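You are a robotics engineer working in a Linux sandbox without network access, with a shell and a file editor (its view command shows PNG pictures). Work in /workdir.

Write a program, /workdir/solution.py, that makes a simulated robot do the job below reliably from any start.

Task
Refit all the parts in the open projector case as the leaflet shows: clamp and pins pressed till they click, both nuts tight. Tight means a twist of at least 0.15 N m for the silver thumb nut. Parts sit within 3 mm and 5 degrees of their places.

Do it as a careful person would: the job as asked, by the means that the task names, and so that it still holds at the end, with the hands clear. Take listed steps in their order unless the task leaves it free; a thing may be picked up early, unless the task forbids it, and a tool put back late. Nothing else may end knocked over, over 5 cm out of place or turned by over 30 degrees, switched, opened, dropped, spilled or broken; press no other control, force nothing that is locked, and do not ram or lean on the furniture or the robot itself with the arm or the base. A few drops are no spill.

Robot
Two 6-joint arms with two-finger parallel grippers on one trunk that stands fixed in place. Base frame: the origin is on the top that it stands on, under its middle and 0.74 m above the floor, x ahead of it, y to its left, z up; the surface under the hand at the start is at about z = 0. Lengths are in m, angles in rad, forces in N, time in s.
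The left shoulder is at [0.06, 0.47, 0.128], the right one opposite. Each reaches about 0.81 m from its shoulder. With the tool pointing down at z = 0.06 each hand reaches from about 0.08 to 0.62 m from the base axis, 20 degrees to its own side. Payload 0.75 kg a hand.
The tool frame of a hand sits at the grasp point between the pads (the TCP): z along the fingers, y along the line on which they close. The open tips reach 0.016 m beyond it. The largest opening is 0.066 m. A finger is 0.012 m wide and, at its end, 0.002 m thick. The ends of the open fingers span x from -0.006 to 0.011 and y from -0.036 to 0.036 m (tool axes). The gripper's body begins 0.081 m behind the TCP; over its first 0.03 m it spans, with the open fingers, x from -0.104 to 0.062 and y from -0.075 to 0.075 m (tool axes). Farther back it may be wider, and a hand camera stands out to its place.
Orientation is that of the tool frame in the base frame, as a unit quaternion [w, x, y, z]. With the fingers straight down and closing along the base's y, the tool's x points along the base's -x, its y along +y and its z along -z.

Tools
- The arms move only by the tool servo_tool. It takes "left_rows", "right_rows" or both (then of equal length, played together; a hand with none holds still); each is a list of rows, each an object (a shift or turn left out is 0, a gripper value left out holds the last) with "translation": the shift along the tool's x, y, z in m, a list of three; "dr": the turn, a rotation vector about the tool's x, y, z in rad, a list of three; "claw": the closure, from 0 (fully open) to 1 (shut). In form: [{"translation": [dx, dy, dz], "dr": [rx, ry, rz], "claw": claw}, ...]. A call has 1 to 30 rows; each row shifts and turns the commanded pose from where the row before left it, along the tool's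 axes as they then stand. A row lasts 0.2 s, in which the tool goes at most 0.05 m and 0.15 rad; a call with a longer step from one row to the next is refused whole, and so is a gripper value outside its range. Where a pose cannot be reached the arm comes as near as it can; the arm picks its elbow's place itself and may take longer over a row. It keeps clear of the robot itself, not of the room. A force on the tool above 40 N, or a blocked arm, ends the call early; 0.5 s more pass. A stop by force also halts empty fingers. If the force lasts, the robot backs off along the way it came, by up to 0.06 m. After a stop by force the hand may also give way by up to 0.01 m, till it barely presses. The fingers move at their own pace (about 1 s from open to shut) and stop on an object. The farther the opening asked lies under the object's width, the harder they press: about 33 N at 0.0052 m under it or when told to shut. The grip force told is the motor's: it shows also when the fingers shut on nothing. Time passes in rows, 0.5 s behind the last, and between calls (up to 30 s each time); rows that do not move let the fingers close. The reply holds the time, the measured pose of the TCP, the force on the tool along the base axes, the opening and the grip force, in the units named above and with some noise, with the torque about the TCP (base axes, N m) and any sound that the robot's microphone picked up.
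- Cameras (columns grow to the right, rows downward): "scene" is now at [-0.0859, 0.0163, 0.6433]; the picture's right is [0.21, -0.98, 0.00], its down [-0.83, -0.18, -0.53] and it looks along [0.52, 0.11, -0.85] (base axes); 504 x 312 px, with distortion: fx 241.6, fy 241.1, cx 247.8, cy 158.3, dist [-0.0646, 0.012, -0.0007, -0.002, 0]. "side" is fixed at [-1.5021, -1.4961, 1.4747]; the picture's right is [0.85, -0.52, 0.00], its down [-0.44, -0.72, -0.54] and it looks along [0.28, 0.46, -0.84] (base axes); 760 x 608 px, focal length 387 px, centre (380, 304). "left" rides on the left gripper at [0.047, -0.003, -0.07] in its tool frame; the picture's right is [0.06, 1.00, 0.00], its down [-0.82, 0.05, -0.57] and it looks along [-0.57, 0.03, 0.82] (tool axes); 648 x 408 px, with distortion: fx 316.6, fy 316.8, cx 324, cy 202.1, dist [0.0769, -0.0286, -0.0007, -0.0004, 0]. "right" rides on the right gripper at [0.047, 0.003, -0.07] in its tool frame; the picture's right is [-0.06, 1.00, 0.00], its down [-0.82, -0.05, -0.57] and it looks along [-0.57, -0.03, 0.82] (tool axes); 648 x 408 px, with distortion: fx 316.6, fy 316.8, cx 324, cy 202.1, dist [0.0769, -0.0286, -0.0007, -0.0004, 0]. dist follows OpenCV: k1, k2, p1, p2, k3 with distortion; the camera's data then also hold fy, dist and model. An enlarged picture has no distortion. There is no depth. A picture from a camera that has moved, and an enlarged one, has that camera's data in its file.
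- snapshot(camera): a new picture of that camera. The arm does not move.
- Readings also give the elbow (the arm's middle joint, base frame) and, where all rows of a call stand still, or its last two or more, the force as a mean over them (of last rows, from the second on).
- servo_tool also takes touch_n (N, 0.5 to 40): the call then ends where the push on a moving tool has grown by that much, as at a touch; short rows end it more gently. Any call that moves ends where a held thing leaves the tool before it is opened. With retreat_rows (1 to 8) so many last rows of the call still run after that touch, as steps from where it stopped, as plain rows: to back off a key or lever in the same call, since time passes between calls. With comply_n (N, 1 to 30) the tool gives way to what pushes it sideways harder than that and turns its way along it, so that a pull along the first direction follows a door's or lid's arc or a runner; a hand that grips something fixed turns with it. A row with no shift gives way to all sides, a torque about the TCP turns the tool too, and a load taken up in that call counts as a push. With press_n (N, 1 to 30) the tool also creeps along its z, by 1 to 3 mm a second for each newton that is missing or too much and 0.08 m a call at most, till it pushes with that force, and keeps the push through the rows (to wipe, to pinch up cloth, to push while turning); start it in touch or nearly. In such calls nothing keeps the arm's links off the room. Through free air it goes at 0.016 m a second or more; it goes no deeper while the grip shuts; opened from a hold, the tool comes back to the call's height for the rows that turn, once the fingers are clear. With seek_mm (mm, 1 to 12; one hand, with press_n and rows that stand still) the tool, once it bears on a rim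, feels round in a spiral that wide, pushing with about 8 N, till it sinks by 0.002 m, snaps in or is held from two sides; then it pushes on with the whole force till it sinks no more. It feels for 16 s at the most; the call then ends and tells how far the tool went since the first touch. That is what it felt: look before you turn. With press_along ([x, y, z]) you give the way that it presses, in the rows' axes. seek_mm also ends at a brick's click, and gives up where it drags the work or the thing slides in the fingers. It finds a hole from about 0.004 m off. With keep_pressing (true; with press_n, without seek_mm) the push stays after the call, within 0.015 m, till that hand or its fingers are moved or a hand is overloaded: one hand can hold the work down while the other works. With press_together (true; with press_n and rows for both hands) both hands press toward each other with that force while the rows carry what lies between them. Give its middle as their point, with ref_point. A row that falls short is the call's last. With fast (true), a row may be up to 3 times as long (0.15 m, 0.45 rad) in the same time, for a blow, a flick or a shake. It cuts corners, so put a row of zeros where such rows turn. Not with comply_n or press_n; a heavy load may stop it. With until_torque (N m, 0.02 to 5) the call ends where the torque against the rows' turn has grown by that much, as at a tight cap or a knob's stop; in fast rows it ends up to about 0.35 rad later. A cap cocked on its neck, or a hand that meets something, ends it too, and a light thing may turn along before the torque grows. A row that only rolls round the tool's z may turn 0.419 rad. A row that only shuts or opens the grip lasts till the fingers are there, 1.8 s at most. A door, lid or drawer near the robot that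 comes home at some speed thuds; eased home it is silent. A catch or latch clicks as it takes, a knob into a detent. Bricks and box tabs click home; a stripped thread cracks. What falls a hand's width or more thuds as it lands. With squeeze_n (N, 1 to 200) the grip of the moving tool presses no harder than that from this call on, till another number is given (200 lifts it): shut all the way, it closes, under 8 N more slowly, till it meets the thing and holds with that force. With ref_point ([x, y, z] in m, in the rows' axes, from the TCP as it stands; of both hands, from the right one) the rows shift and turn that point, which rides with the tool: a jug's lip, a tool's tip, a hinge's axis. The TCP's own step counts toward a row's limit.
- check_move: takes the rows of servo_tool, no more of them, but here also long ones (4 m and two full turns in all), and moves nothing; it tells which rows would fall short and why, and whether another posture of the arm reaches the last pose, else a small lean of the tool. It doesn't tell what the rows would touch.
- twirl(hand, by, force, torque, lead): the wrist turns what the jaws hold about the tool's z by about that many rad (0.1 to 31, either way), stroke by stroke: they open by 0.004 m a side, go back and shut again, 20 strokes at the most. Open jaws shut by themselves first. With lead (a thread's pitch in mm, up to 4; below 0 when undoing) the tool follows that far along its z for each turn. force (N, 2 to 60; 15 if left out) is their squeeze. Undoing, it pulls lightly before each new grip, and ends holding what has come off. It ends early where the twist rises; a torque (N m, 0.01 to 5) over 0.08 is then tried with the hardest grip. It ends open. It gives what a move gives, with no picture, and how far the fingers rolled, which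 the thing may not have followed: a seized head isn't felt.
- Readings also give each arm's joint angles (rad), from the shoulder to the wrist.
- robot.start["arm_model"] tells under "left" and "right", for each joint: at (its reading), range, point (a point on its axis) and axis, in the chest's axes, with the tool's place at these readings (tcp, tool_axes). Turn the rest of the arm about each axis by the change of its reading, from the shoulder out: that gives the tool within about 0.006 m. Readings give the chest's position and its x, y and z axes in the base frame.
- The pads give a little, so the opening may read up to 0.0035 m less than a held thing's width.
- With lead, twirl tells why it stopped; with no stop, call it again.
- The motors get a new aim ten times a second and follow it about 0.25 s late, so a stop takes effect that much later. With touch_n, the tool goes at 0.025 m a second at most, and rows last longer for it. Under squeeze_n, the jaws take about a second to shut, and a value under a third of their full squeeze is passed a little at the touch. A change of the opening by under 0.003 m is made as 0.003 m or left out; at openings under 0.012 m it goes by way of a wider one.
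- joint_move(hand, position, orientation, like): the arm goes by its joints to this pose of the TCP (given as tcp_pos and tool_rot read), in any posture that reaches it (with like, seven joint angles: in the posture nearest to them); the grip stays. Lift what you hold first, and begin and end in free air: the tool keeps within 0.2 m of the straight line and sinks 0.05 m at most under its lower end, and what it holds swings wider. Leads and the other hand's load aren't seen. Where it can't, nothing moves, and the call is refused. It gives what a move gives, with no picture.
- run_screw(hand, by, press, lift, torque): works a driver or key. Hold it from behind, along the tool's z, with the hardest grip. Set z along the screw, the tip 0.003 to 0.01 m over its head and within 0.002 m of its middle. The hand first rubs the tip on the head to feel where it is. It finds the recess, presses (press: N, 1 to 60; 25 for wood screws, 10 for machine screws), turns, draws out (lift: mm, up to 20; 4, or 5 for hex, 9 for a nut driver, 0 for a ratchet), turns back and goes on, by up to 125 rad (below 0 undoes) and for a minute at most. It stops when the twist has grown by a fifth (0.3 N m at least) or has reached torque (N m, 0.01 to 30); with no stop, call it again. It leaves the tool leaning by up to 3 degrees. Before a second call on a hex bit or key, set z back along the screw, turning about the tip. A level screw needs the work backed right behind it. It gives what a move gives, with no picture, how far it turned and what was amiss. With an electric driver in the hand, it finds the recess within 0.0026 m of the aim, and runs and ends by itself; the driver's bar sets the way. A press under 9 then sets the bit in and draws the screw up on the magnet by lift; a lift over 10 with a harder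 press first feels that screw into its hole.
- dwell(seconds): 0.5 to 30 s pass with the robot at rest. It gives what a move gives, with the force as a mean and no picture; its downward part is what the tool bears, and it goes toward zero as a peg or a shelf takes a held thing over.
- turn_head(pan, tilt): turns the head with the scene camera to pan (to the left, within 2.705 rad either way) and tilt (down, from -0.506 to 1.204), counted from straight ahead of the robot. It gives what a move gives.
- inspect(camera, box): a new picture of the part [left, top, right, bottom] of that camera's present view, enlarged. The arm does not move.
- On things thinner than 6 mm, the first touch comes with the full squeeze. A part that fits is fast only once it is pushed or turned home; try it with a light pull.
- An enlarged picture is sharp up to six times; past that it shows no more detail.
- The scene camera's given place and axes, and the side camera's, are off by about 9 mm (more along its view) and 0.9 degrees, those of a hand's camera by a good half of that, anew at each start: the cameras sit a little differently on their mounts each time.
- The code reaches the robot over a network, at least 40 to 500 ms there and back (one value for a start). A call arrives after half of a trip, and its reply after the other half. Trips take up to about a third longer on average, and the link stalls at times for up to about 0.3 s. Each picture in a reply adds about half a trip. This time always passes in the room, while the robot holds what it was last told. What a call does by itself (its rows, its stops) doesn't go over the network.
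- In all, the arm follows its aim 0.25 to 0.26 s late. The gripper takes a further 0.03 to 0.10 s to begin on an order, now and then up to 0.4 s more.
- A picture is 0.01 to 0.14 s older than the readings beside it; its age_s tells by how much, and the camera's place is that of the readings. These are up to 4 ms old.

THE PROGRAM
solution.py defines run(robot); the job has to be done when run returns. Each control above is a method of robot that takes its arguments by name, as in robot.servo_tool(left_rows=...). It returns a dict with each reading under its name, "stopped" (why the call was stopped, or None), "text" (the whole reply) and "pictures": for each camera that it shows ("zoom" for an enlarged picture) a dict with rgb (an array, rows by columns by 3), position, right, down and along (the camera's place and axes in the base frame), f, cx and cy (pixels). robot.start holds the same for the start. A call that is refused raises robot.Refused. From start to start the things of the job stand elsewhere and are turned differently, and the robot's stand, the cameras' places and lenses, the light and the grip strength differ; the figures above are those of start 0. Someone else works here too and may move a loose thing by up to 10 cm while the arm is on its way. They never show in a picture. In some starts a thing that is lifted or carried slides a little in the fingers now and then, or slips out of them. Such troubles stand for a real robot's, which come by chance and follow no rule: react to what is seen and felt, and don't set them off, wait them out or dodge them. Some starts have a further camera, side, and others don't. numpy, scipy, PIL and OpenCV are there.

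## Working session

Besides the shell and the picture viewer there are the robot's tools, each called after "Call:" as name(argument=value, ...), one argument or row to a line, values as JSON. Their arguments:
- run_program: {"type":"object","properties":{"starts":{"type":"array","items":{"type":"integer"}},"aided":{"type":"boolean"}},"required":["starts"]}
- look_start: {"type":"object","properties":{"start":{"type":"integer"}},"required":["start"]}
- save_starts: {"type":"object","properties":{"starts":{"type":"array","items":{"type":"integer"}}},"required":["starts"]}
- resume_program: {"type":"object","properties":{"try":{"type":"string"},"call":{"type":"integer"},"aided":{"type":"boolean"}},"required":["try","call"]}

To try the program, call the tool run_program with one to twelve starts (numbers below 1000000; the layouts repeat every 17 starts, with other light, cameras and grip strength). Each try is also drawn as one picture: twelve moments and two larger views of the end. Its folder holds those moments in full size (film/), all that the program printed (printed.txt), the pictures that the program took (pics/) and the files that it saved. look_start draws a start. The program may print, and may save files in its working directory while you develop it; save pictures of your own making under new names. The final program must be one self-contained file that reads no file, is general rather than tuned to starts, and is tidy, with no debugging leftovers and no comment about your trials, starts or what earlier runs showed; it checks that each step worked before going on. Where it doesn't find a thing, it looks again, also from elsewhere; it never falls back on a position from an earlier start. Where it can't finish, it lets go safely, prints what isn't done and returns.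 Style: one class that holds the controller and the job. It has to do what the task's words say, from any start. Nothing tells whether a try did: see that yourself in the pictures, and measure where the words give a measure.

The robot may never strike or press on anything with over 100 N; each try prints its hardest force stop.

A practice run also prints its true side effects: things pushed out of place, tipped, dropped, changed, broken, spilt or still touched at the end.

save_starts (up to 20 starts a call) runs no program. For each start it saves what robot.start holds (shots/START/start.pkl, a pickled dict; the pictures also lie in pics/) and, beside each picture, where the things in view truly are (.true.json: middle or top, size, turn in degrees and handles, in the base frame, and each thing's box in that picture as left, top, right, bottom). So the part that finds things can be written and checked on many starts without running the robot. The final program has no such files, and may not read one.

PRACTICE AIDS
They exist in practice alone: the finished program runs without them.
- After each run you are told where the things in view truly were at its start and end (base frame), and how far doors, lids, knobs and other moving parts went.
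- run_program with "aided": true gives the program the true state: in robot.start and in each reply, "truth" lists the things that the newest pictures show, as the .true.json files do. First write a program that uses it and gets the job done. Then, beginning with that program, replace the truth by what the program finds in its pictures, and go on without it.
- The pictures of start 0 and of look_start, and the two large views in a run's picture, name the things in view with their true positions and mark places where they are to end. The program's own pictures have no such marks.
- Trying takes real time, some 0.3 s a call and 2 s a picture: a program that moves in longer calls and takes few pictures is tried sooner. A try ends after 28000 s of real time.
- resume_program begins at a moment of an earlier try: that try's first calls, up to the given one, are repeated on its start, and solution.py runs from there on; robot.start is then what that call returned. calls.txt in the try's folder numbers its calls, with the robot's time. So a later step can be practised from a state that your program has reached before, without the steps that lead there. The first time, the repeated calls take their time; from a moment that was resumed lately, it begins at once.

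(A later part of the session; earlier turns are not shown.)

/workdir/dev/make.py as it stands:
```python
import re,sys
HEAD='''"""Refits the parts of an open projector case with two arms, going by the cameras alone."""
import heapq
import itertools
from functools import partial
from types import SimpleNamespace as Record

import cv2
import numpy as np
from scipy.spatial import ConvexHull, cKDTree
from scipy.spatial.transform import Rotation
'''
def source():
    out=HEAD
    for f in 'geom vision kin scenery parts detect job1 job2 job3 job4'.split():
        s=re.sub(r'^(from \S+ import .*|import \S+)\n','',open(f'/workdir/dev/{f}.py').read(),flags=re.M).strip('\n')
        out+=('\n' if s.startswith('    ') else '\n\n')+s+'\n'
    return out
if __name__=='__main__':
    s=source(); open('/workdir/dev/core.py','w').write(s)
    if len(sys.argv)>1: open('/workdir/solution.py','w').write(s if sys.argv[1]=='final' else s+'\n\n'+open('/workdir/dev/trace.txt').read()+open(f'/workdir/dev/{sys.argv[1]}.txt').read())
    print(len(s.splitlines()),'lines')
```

```bash
cd /workdir/dev; cat job3.py; cat trace.txt; cat e1.txt; cat er.txt; cat res.sh
```

```text
    # ------------------------------------------------------------ planning

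    def grasps(self, kind, steps):
        """The ways to hold a kind of part, each with the tool's pose in the part's frame. The hand comes from so many
        directions around each grip's line."""
        if steps not in kind.grasps:
            grasps, turns = kind.grasps.setdefault(steps, []), np.array(kind.symmetries)
            for (middle, axis, width, past, cost), k, side in itertools.product(kind.grips, range(steps), (1, -1)):
                along = rotation_of(axis * k * 2 * np.pi / steps) @ (Y if axis is Z else -Z)
                R = np.c_[np.cross(side * axis, along), side * axis, along]
                T = pose(R, middle + past * along - R @ (TIP * (0, 1, 1) if kind.fixing == 'thread' else TIP))
                if any(np.abs(turns @ T - other.T).max((1, 2)).min() < 0.1 for other in grasps):
                    continue
                if all(self.hand_room(T @ shift(0, 0, -back), width + 2.5, kind.cloud, 1) > 0.3 for back in (0, 9, 20)):
                    grasps.append(Thing(T=T, middle=np.array(middle, float), axis=axis, width=width, cost=cost))
        return kind.grasps[steps]

    def stance(self, arm, grasp, poses, points, taking, lift=HOVER):
        """The best way for an arm to take a part from, or leave it in, one of several poses; None if there is none."""
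        options = []
        for P in poses:
            T = P @ grasp.T
            q = self.reach(arm, T) if T[2, 2] < -0.52 and abs(T[2, 1]) < 0.5 else None
            if q is not None:
                cost = 7 * (1 + T[2, 2]) + 5 * T[2, 1] ** 2 + 4 * max(0, 0.9 - q[2]) + 0.04 * q[5] ** 2
                options.append((cost, P, T, q))
        best = None
        for cost, P, T, q in sorted(options, key=lambda option: option[0]):
            if best and cost + 1 > best.cost:
                break
            backs = [T @ shift(0, 0, -back) for back in (14, 32, HOVER)] if taking else []
            ups = [shift(0, 0, up) @ T for up in (10, 24, 42, lift)]
            joints = [self.reach(arm, each, q, 0.06) for each in backs + ups]
            if any(each is None for each in joints):
                continue
            for slack in (15, 8) if taking else (7,):
                gap, room = float(np.clip(grasp.width + slack, 13, OPEN)), 12
                for each in [q] + joints:
                    room = self.room(arm, each, gap, points, room) if room > 1.5 else room
                total = cost + grasp.cost + 12 / max(room, 0.1) + 1.5 * (taking and slack < 15)
                if not taking:
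                    total += 2 * (1 - min(1, 3 * self.in_sight(arm, joints[1], apply(self.case.T, self.case.cloud[::40]))))
                if room > 1.5 and (best is None or total < best.cost):
                    best = Record(cost=total, arm=arm, grasp=grasp, P=P, T=T, gap=gap, lift=lift)
        return best

    def seat(self, arm, grasp, part, points):
        """The best stance for putting a part in its place."""
        if part.kind.fixing == 'thread' and abs(grasp.T[2, 2]) < 0.985:
            return None
        place = self.case.T @ part.place
        cloud = apply(place, part.kind.cloud)
        lift = max(within(points, np.r_[cloud, cloud + 70 * Z], 12)[:, 2].max() + 12 - cloud[:, 2].min(), 42)
        return self.stance(arm, grasp, [place @ S for S in part.kind.symmetries], points, False, lift)

    def free_spots(self, part, points):
        """A few places to put a part down: where both arms get at it, and near to where it is."""
        grid = np.array(list(itertools.product(range(100, 600, 15), range(-330, 560, 15), [0])), float)
        room = cKDTree(thinned(points[points[:, 2] < 90], 4)[:, :2]).query(grid[:, :2])[0]
        room -= np.linalg.norm(np.ptp(apply(part.kind.rests[0], part.kind.model.corners), axis=0)[:2]) / 2
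        cramp = 250 / np.clip(room, 0.1, 45) + 1e4 * ((room < 3) | ~self.on_table(grid, 90))
        far = np.max([np.linalg.norm(grid[:, :2] - arm.shoulder[:2], axis=1) for arm in self.arms], axis=0)
        spots = []
        for cost in [np.maximum(far, 520) / 3] * 4 + [np.linalg.norm(grid - part.T[:3, 3], axis=1) / 6]:
            taken = sum(1e4 * (np.linalg.norm(grid - spot, axis=1) < 45) for spot in spots)
            if (cramp + taken).min() < 1e4:
                spots.append(grid[(cost + cramp + taken).argmin()])
        return spots

    def laying(self, arm, grasp, kind, spot, points):
        """The best stance for putting a part down at a spot."""
        rest = shift(*-apply(kind.rests[0], kind.model.middle) * (1, 1, 0)) @ kind.rests[0]
        S = min(kind.symmetries, key=lambda S: (rest @ S @ grasp.T)[2, 2])
        return self.stance(arm, grasp, [shift(*spot) @ turn('z', a) @ rest @ S for a in range(0, 360, 30)], points, False)

    def shedding(self, arm, points):
        """A stance for putting the held part down just as it hangs; None if there is none."""
        lowest = apply(DOWN, np.r_[apply(arm.hold, arm.part.kind.model.corners), [TIP]])[:, 2].min()
        poses = [shift(*spot - lowest * Z) @ turn('z', a) @ DOWN @ arm.hold
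                 for spot in self.free_spots(arm.part, points) for a in range(0, 360, 45)]
        step = self.stance(arm, self.held(arm), poses, points, False)
        if step:
            step.action = self.put_down
        return step

    def meeting(self, giver, grasp, other, kind, points):
        """The best way for the other arm to take a part over, with the grasp `other`; None if there is none."""
        taker, gaps = self.other(giver), [float(np.clip(g.width + 11, 13, OPEN)) for g in (grasp, other)]
        options = sorted(kind.symmetries, key=lambda S: abs(grasp.T[:3, 2] @ S[:3, :3] @ other.T[:3, 2] + 0.2))
        for S in options[:12]:
            tools, room = (grasp.T, S @ other.T), 7
            if tools[0][:3, 2] @ tools[1][:3, 2] > 0.1:
                continue
            for k, back in itertools.product((1, 0), (0, 12, 30)):
                still = apply(tools[1 - k], self.hand_cloud((other, grasp)[k].width))
                room = self.hand_room(tools[k] @ shift(0, 0, -back), gaps[k], still, room) if room > 2 else room
            if room <= 2:
                continue
            left, right = (T[:3, 2] for T in tools[::1 if giver is self.arms[0] else -1])
            across = unit(right - left)
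            up = -unit(left + right) if left @ right > -0.99 else tools[0][:3, 0]
            facing = pose(np.array([np.cross(across, up), across, up])) @ shift(*-(tools[0] + tools[1])[:3, 3] / 2)
            for cost, place in self.meeting_places():
                P = place @ facing
                joints = [self.reach(arm, P @ T @ shift(0, 0, -back), margin=0.13)
                          for arm, T in zip((giver, taker), tools) for back in (0, HOVER)]
                if all(q is not None for q in joints) and all(self.room(arm, q, OPEN, points, 22) >= 22 for arm, q in
                                                              zip((giver, giver, taker, taker), joints)):
                    return Record(cost=cost + other.cost + 14 / room, arm=taker, grasp=other, P=P @ S, gap=gaps[1],
                                  T=P @ tools[1], giving=P @ tools[0], release=gaps[0])
        return None

    def meeting_places(self):
        """Where two hands may meet, the best first: low, and not over the case."""
        places = []
        for x, y, z, pitch in itertools.product((200, 280, 360), (0, -70, 70), (95, 150), (0, 30, -30, 60, -60)):
            outside = (np.abs(apply(inverse(self.case.T), (x, y, 0)))[:2] - (160, 118)).max()
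            cost = z / 80 + abs(y) / 150 + abs(pitch) / 40 + max(0, 45 - outside) / 25
            places.append((cost, shift(x, y, z) @ turn('y', pitch)))
        return sorted(places, key=lambda place: place[0])

    def dragging(self, part, points):
        """The best way to draw a part to more open or nearer ground, with the fingertips on its top."""
        cloud, middle, tree = apply(part.T, part.kind.cloud), apply(part.T, part.kind.model.middle), cKDTree(points)

        def room(move):
            return tree.query(cloud + move, distance_upper_bound=30)[0].min()

        def drawback(move):
            far = min(np.linalg.norm((middle + move - arm.shoulder)[:2]) for arm in self.arms)
            return max(far - 560, 0) / 8 + 150 / np.clip(room(move), 1, 30)

        moves = [length * turn('z', a)[:3, 0] for a in range(0, 360, 20) for length in (40, 70, 100)]
        moves = [move for move in moves if self.on_table(middle + move, 60) and drawback(move) < drawback(0) - 2
                 and all(room(move * share / 12) >= min(4, 0.8 * room(0)) for share in range(1, 12))]
        for move, tilt, arm in itertools.product(sorted(moves, key=drawback)[:12], (0, 25, 40, 45, 49, 52, 55), self.arms):
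            facing = turn('z', np.degrees(np.arctan2(*(middle - arm.shoulder)[1::-1])))
            tip, rise = np.r_[middle[:2], cloud[:, 2].max() + 6], min(tilt, -0.13 * move @ facing[:3, 0])
            stroke = [shift(*move * share) @ facing @ turn('y', rise * share - tilt) @ DOWN @ shift(*-TIP)
                      for share in np.linspace(0, 1, 21)]
            while self.hand_room(shift(*tip) @ stroke[0], 0, cloud, 1) > 0 and tip[2] > 2:
                tip[2] -= 1
            joints = [self.reach(arm, shift(*tip + up * Z) @ T, margin=0.06) for T in stroke[::10] for up in (0, 35)]
            if all(q is not None and self.room(arm, q, 0, points, 3) >= 3 for q in joints):
                stroke = [shift(*tip) @ T for T in stroke]
                return Record(action=self.drag, arm=arm, T=stroke[0], stroke=stroke)
        return None

    def plan(self, part):
        """The next step with a part; None if there is none."""
        points = self.obstacles([part])
        holder = next((arm for arm in self.arms if arm.part is part), None)
        if holder:
            step = self.seat(holder, self.held(holder), part, points)
            if step:
                step.action = self.fit_in
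                return step
        step = self.route(part, holder, self.grasps(part.kind, 16), points)
        step = step or self.route(part, holder, self.grasps(part.kind, 32), points)
        return step or (self.shedding(holder, points) if holder else self.dragging(part, points))

    def held(self, arm):
        """The grasp with which an arm holds its part."""
        return Thing(T=inverse(arm.hold), width=arm.width, cost=0)

    def route(self, part, holder, grasps, points):
        """The first of the cheapest steps that bring a part into a grasp in which it can be fitted, or None."""
        kind, states = part.kind, list(itertools.product(self.arms, grasps))
        seats = {state: self.seat(*state, part, points) for state in states}
        if not any(seats.values()):
            return None
        least = min(seat.cost for seat in seats.values() if seat)
        spots, queue, order, closed = self.free_spots(part, points), [], itertools.count(), set()

        def offer(cost, state, first, action=None, check=None):
            rest = seats[state].cost if seats.get(state) else least + 3 + 9 * (len(state) == 2)
            heapq.heappush(queue, (cost + rest + 2 * bool(check), next(order), cost, state, first, action, check))

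        lying_at = {('start',): part.T}
        offer(0, (holder, self.held(holder)) if holder else ('start',), None)
        while queue:
            _, _, cost, state, first, action, check = heapq.heappop(queue)
            if state in closed:
                continue
            if check:
                step = check()
                if step:
                    step.action = action
                    lying_at.setdefault(state, step.P)
                    offer(cost + step.cost, state, first or step)
                continue
            closed.add(state)
            if seats.get(state):
                return first
            if len(state) == 1:
                poses = [lying_at[state] @ S for S in kind.symmetries]
                for each in states:
                    offer(cost, each, first, self.pick_up, partial(self.stance, *each, poses, points, True))
                continue
            for k, spot in enumerate(spots):
                offer(cost + 5 + k, (k,), first, self.put_down, partial(self.laying, *state, kind, spot, points))
            for grasp in grasps:
                offer(cost + 12, (self.other(state[0]), grasp), first, self.hand_over,
                      partial(self.meeting, *state, grasp, kind, points))
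        return None
# ================================================================ development wrapper
import pickle, time, traceback, os
np.set_printoptions(precision=1, suppress=True, linewidth=200)
LOG = open('trace.txt', 'w', buffering=1)
JOINTS = open('joints.txt', 'w', buffering=1)
os.makedirs('ov', exist_ok=True)


class Proxy:
    def __init__(self, robot, start, n):
        self.real, self.start, self.n, self.Refused, self.truth, self.t = robot, start, n, robot.Refused, {}, 0

    def __getattr__(self, name):
        def call(**kw):
            try:
                r = getattr(self.real, name)(**kw)
            except self.Refused as e:
                say('REFUSED', name, str(e)[:200])
                raise
            finally:
                self.n += 1
            self.t = r.get('time_s', self.t)
            for t in r.get('truth', []):
                self.truth[t['name']] = t
            if name != 'inspect':
                self.last = r
                rows = kw.get('left_rows') or kw.get('right_rows')
                hand = kw.get('hand') or ('left' if 'left_rows' in kw else 'right')
                rest = {k: v for k, v in kw.items() if k not in ('left_rows', 'right_rows', 'position', 'orientation', 'hand')}
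                words = [l for l in r['text'].splitlines() if l.split(':')[0] not in r and l.strip()]
                if hand + '_tcp_pos' in r:
                    say('  .', name[:5], hand[0], len(rows) if rows else '', rest or '', np.array(r[hand + '_tcp_pos']) * 1000, 'F', np.array(r[hand + '_ft_force']), 'Mz %.2f' % r[hand + '_moment'][2] if 'until_torque' in kw or abs(r[hand + '_moment'][2]) > .08 else '',
                        'gap %.1f' % (r[hand + '_finger_gap'] * 1000), 'g', r[hand + '_gripper_force'], r['stopped'] or '', ' | '.join(words)[:400],
                        {k: v for k, v in r.items() if 'sound' in k or 'heard' in k} or '')
            return r
        return call


def say(*a):
    print(P.n, '%.0f' % P.t, *[x for x in a if not (isinstance(x, str) and x == '')], file=LOG)


def brief(T):
    s = step_of(T)
    return '%s %s' % (s[:3], np.degrees(s[3:]))


def picture(view, shown, tag):
    im = (255 * (view.rgb / 255.) ** 0.7).astype(np.uint8)
    for (model, T, under), col in zip(shown, ((0, 255, 0), (255, 0, 255), (0, 200, 255))):
        for u in outline(view, model, T, under, gap=4).uv:
            x, y = np.round(u).astype(int)
            im[y:y + 2, x:x + 2] = col
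    cv2.putText(im, tag, (4, 20), 0, 0.7, (255, 255, 0), 2)
    cv2.imwrite(f'ov/{tag}.jpg', im[:, :, ::-1], [1, 88])


ARM = 'command errors covariance sightings sag sense adrift hold q gap width grip'.split()


class Traced(Refitter):
    def dump(self, tag):
        state = dict(start=self.robot.start, n=P.n, parts=[{k: v for k, v in vars(p).items() if k not in ('kind', 'place', 'name', 'pending')} for p in self.parts],
                     arms=[({k: v for k, v in vars(a).items() if k not in ('part', 'limbs', 'foot')}, a.part and self.parts.index(a.part), a.foot.T) for a in self.arms],
                     things=[t.T for t in (self.case, self.leaflet, self.rack, self.mat)],
                     rest={k: getattr(self, k) for k in ('walls', 'strange', 'scene', 'casts', 'phantoms') if k != 'phantoms'})
        pickle.dump(state, open(f'state_{P.n}.pkl', 'wb'))
        say('STATE', tag, *[np.round(a.friction / FRICTION, 1) for a in self.arms])

    def restore(self, state):
        for p, d in zip(self.parts, state['parts']):
            vars(p).update(d)
        for a, (d, k, T) in zip(self.arms, state['arms']):
            vars(a).update(d)
            if 'reversals' not in d: a.friction = FRICTION.copy()
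            a.command = d['command']
            a.part, a.foot.T = None if k is None else self.parts[k], T
        for t, T in zip((self.case, self.leaflet, self.rack, self.mat), state['things']):
            t.T = T
        vars(self).update(state['rest'])

    def snap(self, *a):
        view = super().snap(*a)
        self.seen = getattr(self, 'seen', [])[-3:] + [view]
        pickle.dump((cv2.imencode('.png', view.rgb)[1], view.f, view.centre, view.T, view.cast), open(f'ov/{P.n}.pkl', 'wb'))
        return view

    def plan(self, part):
        self.dump(part.name)
        t = time.time()
        step = super().plan(part)
        say('PLAN', part.name, step and (step.action.__name__, step.arm.hand, 'cost %.1f' % getattr(step, 'cost', 0), 'tilt %.0f' % np.degrees(np.arccos(min(1, -step.T[2, 2]))), 'gap', getattr(step, 'gap', 0)), '%.0fs' % (time.time() - t))
        return step

    def sight_case(self, view):
        before = view.T
        case = super().sight_case(view)
        say('case', view.arm.hand[0], 'None' if case is None else 'cam moved %s rest %s' % (brief(inverse(before) @ view.T), brief(inverse(self.case.T) @ case)))
        picture(view, [(self.case.model, self.case.T if case is None else case, self.drawing(view, [self.case]))], f'{P.n}case')
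        return case

    def sight_fingers(self, arm):
        ok = super().sight_fingers(arm)
        say('fingers', arm.hand[0], ok, arm.errors[6:9], np.degrees(arm.errors[9:12]))
        view = self.seen[-1]
        view.T = mount_of(arm)
        picture(view, [(m, T, None) for m, T in self.fingers(np.eye(4), 60)], f'{P.n}fingers')
        return ok

    def look_at(self, arm, part, *a):
        before = part.T
        found = super().look_at(arm, part, *a)
        say('look', part.name, found, '%.2f' % part.quality, brief(inverse(before) @ part.T))
        view = self.seen[-1]
        picture(view, [(part.kind.model, part.T, self.drawing(view, [part]))], f'{P.n}look')
        return found

    def look_at_load(self, arm, *a):
        before, part = arm.hold, arm.part
        found = super().look_at_load(arm, *a)
        say('load %.2f' % found, brief(inverse(shift(*TIP)) @ arm.hold @ inverse(before) @ shift(*TIP)))
        for k, view in enumerate(self.seen[-2:]):
            picture(view, [(part.kind.model, part.T, self.drawing(view, [part]))], f'{P.n}load{k}')
        return found

    def check_place(self, arm, part):
        r = super().check_place(arm, part)
        say('PLACED', part.name, part.done, np.round(r, 2).tolist(), self.true_miss(part))
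        for k, view in enumerate(self.seen[-2:]):
            if part.T is not None:
                picture(view, [(part.kind.model, part.T, self.drawing(view, [part]))], f'{P.n}place{k}')

    def fit_in(self, part, step):
        super().fit_in(part, step)
        if part.done and part.kind.fixing:
            say('PLACED', part.name, True, [1, 0, 0])

    def screw_down(self, part, step):
        super().screw_down(part, step)
        say('PLACED', part.name, True, [1, 0, 0])

    def true_miss(self, part):
        return ''

    def complain(self, trouble):
        say('TROUBLE', trouble)

    def track_case(self, view):
        before = self.case.T
        super().track_case(view)
        if before is not self.case.T:
            say('CASE MOVED', brief(inverse(before) @ self.case.T))

    def look_round(self, wanted):
        say('LOOK ROUND, missing', [p.name for p in self.parts if p.T is None])
        super().look_round(wanted)
        say('LOOKED ROUND, missing', [p.name for p in self.parts if p.T is None])

    def whole_view(self):
        view = super().whole_view()
        pickle.dump((cv2.imencode('.png', view.rgb)[1], view.f, view.centre, view.T, view.cast), open(f'ov/{P.n}.pkl', 'wb'))
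        return view

    def run_through(self, arm, *a, **k):
        r = super().run_through(arm, *a, **k)
        if not arm.adrift:
            print(arm is self.arms[1], *joints_for(arm, arm.command, arm.q), *arm.q, *r[arm.hand + '_ft_force'], *r[arm.hand + '_moment'], file=JOINTS)
        return r

    def bear_down(self, arm, T, force, point):
        r = super().bear_down(arm, T, force, point)
        say('  bear', force, self.miss(arm, T, point))
        return r

    def slide(self, arm, T, *a, **k):
        reply = super().slide(arm, T, *a, **k)
        say('  miss', self.miss(arm, T), 'deg %.1f' % angle(T, tool_at(arm, arm.q)))
        return reply


def begin(robot, resume=None):
    global P
    if resume:
        states = [pickle.load(open(r, 'rb')) for r in resume.split()]
        state = min(states, key=lambda s: sum(np.abs(np.array(robot.start[d['hand'] + '_joint angles'])[d['used']] - d['q']).sum() for d, _, _ in s['arms']))
        P = Proxy(robot, state['start'], state['n'])
        job = Traced(P)
        job.restore(state)
    else:
        P = Proxy(robot, robot.start, 0)
        job = Traced(P)
    return job


def run(robot):
    job = begin(robot, RESUME)
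    try:
        main(job)
    except Exception:
        say(traceback.format_exc())
        print(traceback.format_exc()[-90:])
    job.dump('end')




RESUME = None


def main(job):
    if RESUME:
        job.get_ready = lambda: True
        advance = job.advance
        job.advance = lambda part: part.done or advance(part)
    job.work()
    for arm in job.arms:
        say('ARM', arm.hand, np.degrees(arm.errors[:6]), arm.errors[6:9], np.degrees(arm.errors[9:12]), arm.errors[12:15], np.degrees(arm.errors[15:]))
RESUME = ' /workdir/runs/020_start15/state_74.pkl'


def main(job):
    arm = job.arms[1]
    for k in (6, 17, 14, 12):
        part = job.parts[k]
        cloud, middle = apply(part.T, part.kind.cloud), apply(part.T, part.kind.model.middle)
        facing = turn('z', np.degrees(np.arctan2(*(middle - arm.shoulder)[1::-1])))
        move, tilt = -50 * facing[:3, 0], 45 if k == 6 else 35
        tip, rise = np.r_[middle[:2], cloud[:, 2].max() + 6], 6
        stroke = [shift(*move * share) @ facing @ turn('y', rise * share - tilt) @ DOWN @ shift(*-TIP) for share in np.linspace(0, 1, 21)]
        while job.hand_room(shift(*tip) @ stroke[0], 0, cloud, 1) > 0 and tip[2] > 2:
            tip[2] -= 1
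        stroke = [shift(*tip) @ T for T in stroke]
        say('DRAG', part.name, move)
        try:
            job.drag(part, Record(arm=arm, T=stroke[0], stroke=stroke, move=move))
        except Exception as e:
            say('TROUBLE', repr(e))
    job.park(arm)
#!/bin/bash
# res.sh RUN_DIR:CALL ... : solution.py resumes from whichever of these states fits (E=e2 picks another main)
cd /workdir/dev; L=""; for a in "$@"; do f=/workdir/runs/${a%:*}/state_${a#*:}.pkl; ls $f >/dev/null || exit 1; L="$L $f"; done
sed "s#^RESUME = .*#RESUME = '$L'#" ${E:-e1}.txt > er.txt; python make.py er
```

```bash
cd /workdir/dev; cat job1.py; cat kin.py
```

```text
from detect import *
from kin import *


# ---------------------------------------------------------------- the controller and the job

DOWN = np.diag([-1.0, 1, -1, 1])
OPEN, HOVER = 66.0, 55.0
FRICTION = np.radians([0.19, 0.76, 0.36, 0.17, 0.1, 0.1])
SAG = np.radians([0, 0.65, 0.3, 0, 0, 0])
STIFFNESS = np.array([43, 265, 227, 10.4, 37, 10.4])
NO_POINTS = np.zeros((0, 3))


class Trouble(Exception):
    """A step did not work. The job looks again and goes on from what it then finds."""


def camera_of(picture):
    u, _, v = np.linalg.svd(np.array([picture['right'], picture['down'], picture['along']]).T)
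    return pose(u @ v, np.array(picture['position']) * 1000)


def tool_of(reading, hand):
    rotation = Rotation.from_quat(np.roll(reading[f'{hand}_tool_rot'], -1)).as_matrix()
    return pose(rotation, np.array(reading[f'{hand}_tcp_pos']) * 1000)


def thing_of(shape, T=None, spacing=5.0):
    model = build(shape)
    return Thing(model=model, cloud=cloud_of(model, spacing), solid=solid_of(shape), T=T)


def levelled(T, height):
    return shift(*T[:2, 3], height) @ turn('z', np.degrees(np.arctan2(T[1, 0], T[0, 0])))


def within(points, corners, margin):
    """The points that lie near the upright box around some corners."""
    low, high = corners.min(0) - margin, corners.max(0) + margin
    for axis in (2, 1, 0):
        points = points[(points[:, axis] > low[axis]) & (points[:, axis] < high[axis])]
    return points


def paced(length, pace):
    """How far along a way each row ends: starting gently, at most `pace` a row, and ending more gently still."""
    ends, step = [length], min(2.0, pace / 3)
    while ends[-1] - step > 0.3 * step:
        ends.append(ends[-1] - step)
        step = min(pace, step + max(1.5, 0.45 * step), 6 + 0.5 * ends[-1])
    return np.array(ends[::-1])


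class Refitter:
    """Refits the projector's parts. Lengths are in mm, and all poses in the base frame unless said otherwise."""

    def __init__(self, robot):
        self.robot, self.random = robot, np.random.default_rng(1)
        self.parts = catalogue()
        self.case, self.leaflet = thing_of(case_shape()), thing_of(leaflet_shape(), spacing=12)
        self.rack, self.mat = thing_of(rack_shape()), thing_of(mat_shape())
        self.finger, self.palm = thing_of(finger_shape(), spacing=3), thing_of(palm_shape(), spacing=10)
        self.palm.box = np.array(list(itertools.product((-104, 64), (-75, 75), (-225, 17))))
        self.other_finger = build(mirrored(finger_shape(), 'y')[len(finger_shape()):])
        self.arms = [self.new_arm(hand) for hand in ('left', 'right')]
        self.fixtures = [thing_of(pole_shape(), np.eye(4), 12)] + [arm.foot for arm in self.arms]
        self.walls, self.strange, self.phantoms, self.heard = [], NO_POINTS, [], ''
        self.scene, self.overview, self.casts = None, None, dict.fromkeys(('scene', 'left', 'right'), 1.0)
        self.note(robot.start)

    def new_arm(self, hand):
        start = self.robot.start
        arm = Thing(**vars(arm_of(start['arm_model'][hand], np.array(start['chest position']))))
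        arm.hand, arm.command = hand, tool_of(start, hand)
        arm.mount = inverse(arm.command) @ camera_of(start['pictures'][hand])
        arm.errors, arm.covariance, arm.sightings = np.zeros(len(ERRORS)), np.diag(ERRORS ** 2), []
        arm.limbs = [thing_of(shape, spacing=14) for shape in link_shapes(arm)]
        arm.foot = thing_of(foot_shape(), shift(*arm.shoulder[:2], 0), 8)
        arm.sag, arm.friction, arm.sense, arm.adrift = SAG.copy(), FRICTION.copy(), np.zeros(6), True
        arm.part, arm.hold, arm.reversals = None, None, np.zeros(6)
        return arm

    def other(self, arm):
        return self.arms[arm is self.arms[0]]

    def call(self, control, **arguments):
        reply = getattr(self.robot, control)(**arguments)
        self.heard += str(reply.get('heard', ''))
        if 'time_s' in reply:
            self.note(reply)
        return reply

    def note(self, reading):
        for arm in self.arms:
            angles = np.array(reading[f'{arm.hand}_joint angles'])[arm.used]
            finer = joints_for(arm, tool_of(reading, arm.hand), angles)
            arm.q = angles if finer is None or np.abs(finer - angles).max() > 0.02 else finer
            arm.gap = reading[f'{arm.hand}_finger_gap'] * 1000
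            if arm.part:
                arm.part.T = tool_at(arm, arm.q) @ arm.hold

    # ------------------------------------------------------------ looking

    def snap(self, camera, T, points=None):
        """A picture from a camera that stands at T, enlarged around the points if there are any."""
        lens = self.robot.start['pictures'][camera]
        size = np.array(lens['rgb'].shape[1::-1])
        low, high = np.zeros(2), size
        if points is not None:
            p = apply(inverse(T), points)
            p = np.clip(p[:, :2] / np.maximum(p[:, 2:], 1), -1.4, 1.4)
            squared = (p ** 2).sum(1, keepdims=True)
            k1, k2 = lens.get('dist', (0, 0))[:2]
            uv = p * (1 + k1 * squared + k2 * squared ** 2) * lens['f'] + (lens['cx'], lens['cy'])
            share = np.clip(((np.ptp(uv, axis=0) + 16) / size).max(), 1 / 6 if camera == 'scene' else 0.4, 1)
            low = np.clip((uv.min(0) + uv.max(0) - size * share) / 2, 0, size * (1 - share))
            high = low + size * share
        picture = self.call('inspect', camera=camera, box=[int(v) for v in (*low, *high)])['pictures']['zoom']
        centre = (picture['cx'] - 0.5, picture['cy'] - 0.5)
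        view = make_view(picture['rgb'], picture['f'], centre, T, self.casts[camera])
        self.casts[camera] = view.cast
        return view

    def hand_view(self, arm, points=None):
        view = self.snap(arm.hand, tool_at(arm, arm.q) @ mount_of(arm), points)
        view.arm = arm
        return view

    def scene_view(self, points):
        return self.snap('scene', self.scene, points)

    def whole_view(self):
        """A sharp picture of all that the scene camera sees."""
        height, width = self.robot.start['pictures']['scene']['rgb'].shape[:2]
        boxes = [(0, 0, width, height)] + [(i * width // 4, j * height // 4, (i + 1) * width // 4, (j + 1) * height // 4)
                                           for j in range(4) for i in range(4)]
        whole, *tiles = [self.call('inspect', camera='scene', box=list(b))['pictures']['zoom'] for b in boxes]
        view = make_view(*mosaic(whole, tiles), camera_of(whole) if self.scene is None else self.scene)
        self.casts['scene'] = view.cast
        return view

    def fingers(self, T, gap):
        return [(self.finger.model, T @ shift(0, gap / 2, 0)), (self.other_finger, T @ shift(0, -gap / 2, 0))]

    def limbs(self, arm, q):
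        """An arm's limbs and palm with their poses."""
        frames = [nudge(arm.errors[12:18]) @ T for T in links(arm, true_joints(arm, q))]
        return list(zip(arm.limbs, frames)) + [(self.palm, frames[5])]

    def drawing(self, view, without=()):
        """All known things that may hide something in a view."""
        things = [self.case, self.leaflet, *self.fixtures]
        shown = [(thing.model, thing.T) for thing in things if thing.T is not None and thing not in without]
        shown += [(part.kind.model, part.T) for part in self.parts if part.T is not None and part not in without]
        for arm in self.arms:
            shown += self.fingers(tool_at(arm, arm.q), arm.gap)
            if view.arm is not arm:
                shown += [(limb.model, T) for limb, T in self.limbs(arm, arm.q)]
        return render(view, shown)

    def wanted(self, view, under):
        """Where a view shows something on the table that is not known yet."""
        mats = [(mat.model, mat.T) for mat in (self.rack, self.mat) if mat.T is not None]
        return unexplained(view, render(view, mats, under)) & self.on_table(ground_of(view), -25)

    def on_table(self, points, margin=0):
        inside = (points[..., 0] > -60) & (np.linalg.norm(points, axis=-1) < 1000) & (points[..., 1] > -620)
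        for normal, offset in self.walls:
            inside &= points @ normal < offset - margin
        return inside

    def support(self, point):
        """The height of the flat surface under a point."""
        for thing in (self.case, self.mat, self.rack):
            if thing.T is not None and (np.abs(apply(inverse(thing.T), point)) < thing.model.corners.max(0))[:2].all():
                return FLOOR
        return 0.0

    # ------------------------------------------------------------ taking stock

    def survey(self):
        """Finds the case, the walls, the parts and whatever else stands in the way."""
        for pan, tilt in ((0.2, 0.95), (0.45, 0.9), (-0.1, 0.9)):
            self.call('turn_head', pan=pan, tilt=tilt)
            view = self.whole_view()
            if self.take_stock(view):
                return
        raise Trouble('the case is not to be seen')

    def take_stock(self, view):
        under = self.drawing(view)
        found = find_board(view, self.case.model, FLOOR, self.wanted(view, under), under, doubt=16)
        if not found or found[0].quality < 0.4:
            return False
        seen = judge(view, self.case.model, found[0].T, spread((10, 10, 15), 1.5), under, (12, 8, 5, 3)).T
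        self.case.T = levelled(seen, FLOOR)
        self.scene = view.T = self.case.T @ inverse(seen) @ view.T
        self.overview, self.walls = view, walls_in(view)
        under = self.drawing(view)
        found = find_board(view, self.leaflet.model, 0, unexplained(view, under), under, facing=50)
        self.leaflet.T = next((f.T for f in sorted(found, key=lambda f: -f.quality * f.share) if f.quality > 0.3), None)
        self.find_parts(view, [part for part in self.parts if part.kind.entry > 20], 0)
        self.find_mats(view)
        for part in self.parts:
            part.T = None
        for effort in (0, 1):
            self.find_parts(view, self.parts, effort)
        self.mark_strange(view)
        return True

    def find_mats(self, view):
        """Finds the rack by the plates that stand in it, and the flat mat."""
        under, guesses = self.drawing(view), []
        for part in [part for part in self.parts if part.T is not None][:3]:
            guesses += [levelled(part.T, FLOOR) @ turn('z', yaw) @ shift(x, y, 0)
                        for yaw in (0, 180) for x in (-66, -22, 22, 66) for y in (44.5, -41.3)]
        guesses.sort(key=lambda T: -colour_match(view, self.rack.model, T, under)[0])
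        found = best_fits(view, self.rack.model, [(0, T) for T in guesses], under, 4, (4, 4, 2), (0.5, 0.5, 3))
        if found and found[0].quality > 0.2:
            self.rack.T = levelled(found[0].T, FLOOR)
        found = find_board(view, self.mat.model, FLOOR, self.wanted(view, under), under)
        if found and found[0].quality > 0.3:
            self.mat.T = levelled(fit([view], self.mat.model, found[0].T, spread((5, 5, 0.3), (0.1, 0.1, 1)), (5, 3),
                                      [under], levelled(found[0].T, FLOOR)).T, FLOOR)

    def find_parts(self, view, parts, effort):
        """Looks in a view for those of the parts whose place is not known: with effort 0 as they usually lie,
        with 1 also leaning, with 2 also fallen over, with 3 in any posture."""
        parts = [part for part in parts if part.T is None]
        if not parts:
            return
        under = self.drawing(view)
        wanted, offers = self.wanted(view, under) & (ground_of(view)[..., 1] > -470), []
        for kind in dict.fromkeys(part.kind for part in parts):
            rests = kind.rests if effort == 2 else kind.rests[:1]
            if effort and not kind.round:
                rests = rests + [leaning(kind.model, rest, axis, degrees) for rest in rests[:2] for axis in 'xy'
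                                 for degrees in (-14, 14)]
            if effort == 3:
                rests = [leaning(kind.model, pose(R), 'x', 0) for R in Rotation.random(80, self.random).as_matrix()]
            tries = search(view, kind.model, turned_rests(kind.model, rests, kind.symmetries),
                           spots_of(view, wanted, kind.cue, 24), 24, kind.grain)
            tries = [(score, self.raised(view, kind, T)) for score, T in tries]
            offers += [(kind, found) for found in best_fits(view, kind.model, tries, under, 12, 5, 7)
                       if found.quality > 0.25]
        offers.sort(key=lambda offer: -offer[1].quality * offer[1].count ** 0.3)
        for kind, found in offers:
            part = next((part for part in parts if part.kind is kind and part.T is None), None)
            if part and self.possible(kind, found.T):
                found = judge(view, kind.model, found.T, spread(2, 3), under, (4, 3))
                shown = silhouette(view, kind.model, found.T)
                if found.quality > (0.36 if effort else 0.48) and found.share > 0.3 \
                        and wanted[shown].sum() > 0.25 * found.share * shown.sum():
                    found = self.rested(view, kind, found, under)
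                    part.T, part.quality = found.T, found.quality
                    under, wanted = render(view, [(kind.model, part.T)], under), wanted & ~shown

    def raised(self, view, kind, T):
        """A pose on the table, moved toward the camera till it rests on what lies there."""
        middle = apply(T, kind.model.middle)
        return shift(*(view.T[:3, 3] - middle) * self.support(middle) / (view.T[2, 3] - middle[2])) @ T

    def possible(self, kind, T):
        """Whether a part may lie so: not within another thing, nor where it was twice looked for in vain."""
        middle = apply(T, kind.model.middle)
        if sum(other is kind and np.linalg.norm(middle - place) < 10 for other, place in self.phantoms) > 1:
            return False
        cloud = apply(T, kind.cloud)
        return self.on_table(middle) and middle[1] > -480 and -16 < cloud[:, 2].min() < 75 and all(
            distance(part.kind.solid, apply(inverse(part.T), cloud), 1) > -4
            and distance(kind.solid, apply(inverse(T) @ part.T, part.kind.cloud), 1) > -4
            for part in self.parts if part.T is not None)

    def rested(self, view, kind, found, under):
        """A fit, made again with the part flat on its support if the view allows that."""
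        middle = apply(found.T, kind.model.middle)
        for rest in kind.rests:
            ups = [S[:3, :3] @ rest[2, :3] for S in kind.symmetries]
            up = found.T[:3, :3] @ max(ups, key=lambda u: found.T[2, :3] @ u)
            if up[2] > 0.975:
                sideways = up @ found.T[:3, 2] if kind.round else 0
                up = up if not kind.round or abs(sideways) > 0.9 else \
                    unit(Z + (sideways - found.T[2, 2]) * found.T[:3, 2])
                T = shift(*middle) @ pose(rotation_of(np.cross(up, Z))) @ shift(*-middle) @ found.T
                drop = apply(T, kind.model.corners)[:, 2].min() - self.support(middle)
                T = shift(*(middle - view.T[:3, 3]) * drop / (view.T[2, 3] - middle[2])) @ T
                flat = judge(view, kind.model, T, upright_spread(T, (2, 2, 0.3), (0.4, 0.4, 3), kind.model.middle),
                             under, (4, 3))
                if abs(drop) < 0.03 * np.linalg.norm(middle - view.T[:3, 3]) and flat.quality > 0.93 * found.quality:
                    return flat
        return found

    def mark_strange(self, view):
        """Takes all that is not known on the table to be as high as the view allows."""
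        wanted = cv2.morphologyEx(self.wanted(view, self.drawing(view)).astype(np.uint8), cv2.MORPH_OPEN, np.ones((5, 5)))
        ground = ground_of(view)
        points, columns = [NO_POINTS], thinned(ground[(wanted > 0) & self.on_table(ground, 25)], 8)
        columns = columns[np.array([not self.support(point) for point in columns], bool)]
        for height in range(0, 130, 8):
            u, v = np.clip(pixels(view, columns + (0, 0, height)) / 4, 0, np.array(wanted.shape[::-1]) - 1).astype(int).T
            columns = columns[wanted[v, u] > 0]
            points.append(columns + (0, 0, height))
        self.strange = np.concatenate(points)
from geom import *


# ---------------------------------------------------------------- the arms

def arm_of(description, chest):
    """An arm's axes with all joints at zero, from the robot's description of it."""
    used = [i for i, axis in enumerate(description['axis']) if np.any(axis)]
    points = (np.array(description['point'])[used] + chest) * 1000
    axes, angles = unit(np.array(description['axis'])[used]), np.array(description['at'])[used]
    tool = shift(*(np.array(description['tcp']) + chest) * 1000)
    for j in range(6):
        back = shift(*points[j]) @ pose(rotation_of(-axes[j] * angles[j])) @ shift(*-points[j])
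        points[j + 1:], axes[j + 1:], tool = apply(back, points[j + 1:]), axes[j + 1:] @ back[:3, :3].T, back @ tool
    return Record(used=used, signs=np.round(axes.sum(1)), limits=np.array(description['range'])[used],
                  shoulder=points[1], upper=points[2] - points[1], fore=points[4, 2] - points[2, 2],
                  reach=tool[2, 3] - points[4, 2])


def links(arm, q):
    """The frames behind each of the six joints; the last one stands at the TCP."""
    offsets = (arm.shoulder, (0, 0, 0), arm.upper, (0, 0, arm.fore), (0, 0, 0), (0, 0, arm.reach))
    T, frames = np.eye(4), []
    for offset, axis, value in zip(offsets, (2, 1, 1, 2, 1, 2), q * arm.signs):
        c, s, (i, j) = np.cos(value), np.sin(value), ((axis + 1) % 3, (axis + 2) % 3)
        joint = shift(*offset)
        joint[i, i], joint[i, j], joint[j, i], joint[j, j] = c, -s, s, c
        T = T @ joint
        frames.append(T)
    return frames


def jacobian(arm, q):
    """The tool's step, in its own frame, for a turn of each joint."""
    frames = links(arm, q)
    back = inverse(frames[5])
    return np.array([adjoint(back @ T)[:, 3 + axis] for T, axis in zip(frames, (2, 1, 1, 2, 1, 2))]).T * arm.signs


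def joints_for(arm, T, near=None):
    """Joint angles, elbow up, for a tool pose: those next to `near`, else with the wrist unflipped.
    They may lie beyond the limits; None if the pose is out of reach."""
    x, y, z = T[:3, 3] - arm.reach * T[:3, 2] - arm.shoulder
    out, upper = np.hypot(x, y), np.hypot(*arm.upper[::2])
    bend = (out ** 2 + z ** 2 - upper ** 2 - arm.fore ** 2) / (2 * upper * arm.fore)
    if abs(bend) >= 1:
        return None
    bend, kink, waist = np.arccos(bend), np.arctan2(*arm.upper[::2]), np.arctan2(y, x)
    lean = np.arctan2(out, z) - np.arctan2(arm.fore * np.sin(bend), upper + arm.fore * np.cos(bend))
    R = rotation_of((0, -lean - bend, 0)) @ rotation_of((0, 0, -waist)) @ T[:3, :3]
    q = np.array([waist, lean - kink, bend + kink, np.arctan2(R[1, 2], R[0, 2]), np.arccos(np.clip(R[2, 2], -1, 1)),
                  np.arctan2(R[2, 1], -R[2, 0])]) * arm.signs
    if near is None:
        return q
    options = [near + (p - near + np.pi) % (2 * np.pi) - np.pi
               for p in (q, q * (1, 1, 1, 1, -1, 1) + (0, 0, 0, np.pi, 0, np.pi))]
    return min(options, key=lambda p: np.abs(p - near).sum())


def gravity_loads(arm, q):
    """Rough torques of the arm's own weight about its joints, in N m."""
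    frames = links(arm, q)
    masses = ((1, arm.upper * (0.3, 0, 0.7), 0.8), (2, (0, 0, 120), 0.7), (3, (0, 0, -30), 0.4),
              (5, (-5, 0, -110), 0.9))
    loads = np.zeros(6)
    for link, centre, mass in masses:
        place = apply(frames[link], centre)
        for j, axis in enumerate((2, 1, 1, 2, 1, 2)[:link + 1]):
            lever = place - frames[j][:3, 3]
            loads[j] += (lever[0] * frames[j][1, axis] - lever[1] * frames[j][0, axis]) * mass * 0.00981
    return loads * arm.signs


# An arm's errors: offsets of its joints, its camera's mount, its base, and the joints' sag under its weight.
ERRORS = np.r_[np.radians([2.5] * 6), 4, 4, 9, np.radians([0.7] * 3), 15, 15, 2, np.radians([0.3, 0.3, 1.5]),
               np.radians([0.001, 0.1, 0.15, 0.4, 0.4, 0.001])]


def true_joints(arm, q):
    return q + arm.errors[:6] + arm.errors[18:] * gravity_loads(arm, q)


def tool_at(arm, q):
    """Where the tool truly is when the joints read q."""
    return nudge(arm.errors[12:18]) @ links(arm, true_joints(arm, q))[5]


def mount_of(arm):
    return arm.mount @ nudge(arm.errors[6:12])


def readings_for(arm, T, near=None):
    """What the joints read when the tool is truly at T; None if it is out of reach."""
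    q = joints_for(arm, inverse(nudge(arm.errors[12:18])) @ T, near)
    return None if q is None else 2 * q - true_joints(arm, q)


def camera_slopes(arm, q):
    """The camera's pose, and its step for a change of each error. Without q: its pose on the tool."""
    mount, H = mount_of(arm), np.zeros((6, 24))
    H[:, 6:12] = np.eye(6)
    if q is None:
        return mount, H
    camera = tool_at(arm, q) @ mount
    H[:, :6], H[:, 12:18] = adjoint(inverse(mount)) @ jacobian(arm, true_joints(arm, q)), adjoint(inverse(camera))
    H[:, 18:] = H[:, :6] * gravity_loads(arm, q)
    return camera, H


def calibrate(arm):
    """Fits an arm's errors to its sightings, each (joint readings, camera pose, covariance)."""
    for _ in range(3):
        information, pull = np.diag(ERRORS ** -2), -arm.errors / ERRORS ** 2
        for q, seen, covariance in arm.sightings:
            camera, H = camera_slopes(arm, q)
            miss, weight = step_of(inverse(camera) @ seen), np.linalg.inv(covariance)
            if len(arm.sightings) > 6:
                weight /= 1 + miss @ weight @ miss / 40
            information, pull = information + H.T @ weight @ H, pull + H.T @ weight @ miss
        arm.covariance = np.linalg.inv(information)
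        arm.errors = arm.errors + arm.covariance @ pull
```

```bash
cd /workdir/dev; cat tr.sh; ./tr.sh 023_start7 845 926 190 | grep -v "^[0-9]* [0-9]* *case" | head -150
```

```text
#!/bin/bash
# tr.sh RUN FROM TO : compact trace
awk -v a=$2 -v b=$3 '$1>=a && $1<=b' /workdir/runs/$1/trace.txt | grep -v "STATE" | sed 's/\. servo //; s/cam moved.*rest//; s/\[ */[/g; s/  */ /g; s/ g [0-9.]*//' | awk '{if($3=="miss"||$3=="bear"){$1="";$2="";sub(/deg.*/,"");printf " |%s", $0} else {$2=""; printf "\n%s", $0}}' | cut -c1-${4:-130}; echo

845  l 2 [276.7 388.8 36.8] F [0.6 0.3 2.5] gap 34.3 |  miss [-0.6 -0.4 -0.3] 
846  l 2 [276.3 388.9 33.7] F [0.7 0.9 3.2] gap 34.3 |  miss [-0.3 -0.5 -0.1] 
847  l 2 [276.3 388.8 33.2] F [-2.3 0.9 11. ] gap 34.3 |  miss [-0.3 -0.5 -2.7] 
848  l 2 [276.4 388.7 32.9] F [-3.8 2.3 18.1] gap 34.3 |  miss [-0.3 -0.5 -2.9] 
849  l 2 [276.4 388.7 32.9] F [-4.4 2.1 18.2] gap 34.3 |  miss [-0.3 -0.5 -3.2] 
850  l 2 [276.4 388.7 32.9] F [-5.9 1.9 23. ] gap 34.7 |  miss [-0.3 -0.5 -3.2] 
851  l 1 [280.1 388.2 33.2] F [-0.7 2.7 16. ] gap 42.5
852  l 7 [279. 385.7 79. ] F [-0.1 1.1 -2.6] gap 42.5 |  miss [-2.8 2.4 -4.5] 
855  PLACED first speaker True [0.69, 0.43, 0.14]
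856  PLAN second speaker ('pick_up', 'right', 'cost 2.0', 'tilt 22', 'gap', 51.0) 3s
857  l 20 [298.8 416.3 298. ] F [0.6 0. -2.1] gap 42.5
858  r 1 [279.1 -455.6 302.9] F [1.5 -1. 2.9] gap 52.3
859  r 24 [587.8 -128.1 63.4] F [-7.6 -5.1 0.3] gap 52.3
860  look second speaker True 0.93 [-0.8 -0.4 0.1] [0. 0. -0.4]
861  r 5 [592.4 -115.5 49.7] F [-6.4 -4.3 0.9] gap 52.3 |  miss [1.2 0.1 -1.9] 
862  r 1 [593.5 -114.8 48.7] F [-7.8 -5.1 0.5] gap 52.3 |  miss [0. -0.6 1. ] 
863  look second speaker True 0.92 [0.1 0. 0.1] [-0. -0. -0.3]
864  r 4 [597.8 -110.6 35. ] F [-6.8 -4.2 0. ] gap 52.3 |  miss [-0.5 -0.8 0.1] 
865  r 3 [600.8 -109.3 27.8] F [-7.3 -5.4 0.3] gap 52.3 |  miss [-1.3 -0.1 -0.2] 
866  r 1 [601.4 -108.7 28.2] F [-7.1 -4.4 1.3] gap 34.3
867  r 2 [601.5 -108.7 28.2] F [-6.7 -4.1 0.5] gap 34.3
868  r 7 [603. -108.5 81.9] F [11.1 7.9 -0.3] gap 34.3 |  miss [-1. -1.3 1.3] 
870  load 0.86 [0.1 0. -0.1] [-0.1 -0.1 -0. ]
871  PLAN second speaker ('put_down', 'right', 'cost 3.6', 'tilt 23', 'gap', 43.0) 3s
872  r 30 [117.4 -35.5 77.8] F [1.6 5.1 -2.3] gap 34.3
873  r 6 [103. -41.3 79.8] F [1.7 6.8 -1.8] gap 34.3
875  load 0.75 [-0. 0. -0.] [-0. -0.1 -0. ]
876  r 7 [99.9 -42. 41.5] F [-0.2 -0.3 2. ] gap 34.3 |  miss [0.9 2.4 -11.2] 
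877  r 3 [99.8 -41.9 40.8] F [0.7 0.2 0.8] gap 34.3 |  miss [1. 2.3 -10.6] 
878  r 3 [99.7 -42.1 40.2] F [-0.2 -1.6 0.7] gap 34.3 |  miss [1.1 2.5 -10. ] 
879  r 3 [99.7 -42.1 40. ] F [0.4 -1.5 0.4] gap 34.3 |  miss [1.1 2.5 -9.8] 
880  r 3 [99.6 -42.2 39.9] F [0.2 -1.7 1.7] gap 34.3 |  miss [1.2 2.7 -9.7] 
881  r 7 [99.6 -42.3 39.8] F [-0.1 -1.9 1.4] gap 34.3 |  miss [1.2 2.8 -18.1] 
882  r 1 [99.3 -42.4 39.7] F [0.4 -2.3 0.8] gap 48.4
883  r 6 [100.2 -34.7 100.6] F [-0.5 1.8 -2.4] gap 48.4 |  miss [0.7 -5.5 -22.2] 
884  look second speaker True 0.88 [1.7 3.7 0.1] [-0. 0. -0.]
885  PLAN second speaker ('pick_up', 'left', 'cost 1.0', 'tilt 0', 'gap', 51.0) 4s
886  r 21 [308.5 -457.5 336. ] F [4.5 1. 3.3] gap 48.4
887  l 1 [298.4 417.1 302. ] F [-2.7 0.4 -2. ] gap 50.7
888  l 22 [105.6 -57.9 79.8] F [-0.4 10. -1.5] gap 50.7
889  look second speaker True 0.64 [-0.1 0.9 -0.4] [-0.4 -0.1 -0.5]
890  l 5 [112.6 -54.3 48.3] F [0.3 -1.8 1.7] gap 50.7 |  miss [-0.9 -3.1 3.1] 
891  l 2 [111.2 -57.8 49.2] F [-1. 7.9 -0.2] gap 50.7 |  miss [0.5 0.6 -0.9] 
892  look second speaker True 0.59 [-0.7 -0.1 0. ] [-0. 0.2 12. ]
893  l 6 [113. -56.3 36.2] F [-0.1 -1.3 2.3] gap 50.7 |  miss [-1.4 -1.1 1.2] 
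894  l 1 [110.9 -58.6 36.9] F [-0.7 1.9 0.4] gap 50.7 |  miss [0.9 1.3 -0.7] 
895  l 1 [112.4 -57.8 37.2] F [-0.5 6.1 0.4] gap 50.7 |  miss [-0.7 0.4 -0.3] 
896  l 3 [111.6 -56.7 29.5] F [0.2 -1.7 2.1] gap 50.7 |  miss [0.2 -0.7 -0.1] 
897  l 1 [111.4 -56.5 27.8] F [-0.7 5.2 2.5] gap 34.3
898  l 2 [111.4 -56.5 27.8] F [-1. 4.5 2.2] gap 34.3
899  l 7 [110.5 -54.8 75.5] F [-0.2 -1.4 -4. ] gap 34.3 |  miss [1. -2. 7.3] 
901  load 0.64 [-0.6 -0.2 0.5] [-0.7 1.4 0. ]
902  PLAN second speaker ('fit_in', 'left', 'cost 4.1', 'tilt 1', 'gap', 43.0) 1s
903  r 6 [277. -457.7 297.2] F [3.8 0. 3.3] gap 48.4
904  l 20 [286.2 337.5 83.2] F [0.8 -0.5 1.6] gap 34.3
907  load 0.56 [0. -0. -0.1] [-0.2 0.2 0. ]
908  l 6 [280.2 340.9 50.9] F [0.3 -0.4 1.9] gap 34.3 |  miss [0.1 -1.9 1.5] 
909  l 1 [281.4 338.2 51. ] F [-3.5 2.6 -0.3] gap 34.3 |  miss [-1.1 0.8 -0.1] 
910  l 1 [281.2 339.1 51.6] F [3.4 -2.7 -2.2] gap 34.3 |  miss [-0.8 -0.1 -0.6] 
913  load 0.54 [0. 0. -0.1] [-0.1 0. 0. ]
914  l 3 [279.8 339.1 46.2] F [0.5 -0.5 1.9] gap 34.3 |  miss [0.4 -0.2 0.2] 
915  l 2 [279.2 338.8 42.7] F [0.4 -0.4 1.4] gap 34.3 |  miss [1.3 0. 0.4] 
916  l 2 [280.5 339.1 39.8] F [0.6 -0.2 2. ] gap 34.3 |  miss [0.5 -0.2 -0.3] 
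917  l 2 [280.8 339. 36.2] F [-0.3 -0.3 2.3] gap 34.3 |  miss [0.1 -0.1 0.4] 
918  l 2 [281.2 339.1 34.2] F [-0.2 1.4 11.7] gap 34.3 |  miss [-0.5 -0.2 -1.2] 
919  l 2 [281.7 338.6 33.9] F [-2.3 1. 17.1] gap 34.3 |  miss [-1.4 0.3 -2.9] 
920  l 2 [281.8 338.5 33.7] F [-4.6 1.9 21.8] gap 34.3 |  miss [-2.1 0.6 -3. ] 
921  l 1 [279.1 335.7 33.8] F [-6.2 -1.8 21.5] Mz 0.14 gap 42.1
922  l 7 [282.6 337.1 77.4] F [0.6 -0.5 -3.9] gap 43.3 |  miss [-1. 0.9 -2. ] 
925  PLACED second speaker True [0.6, 0.26, 0.24]
926  PLAN main board ('drag', 'right', 'cost 0.0', 'tilt 49', 'gap', 0) 6s
```

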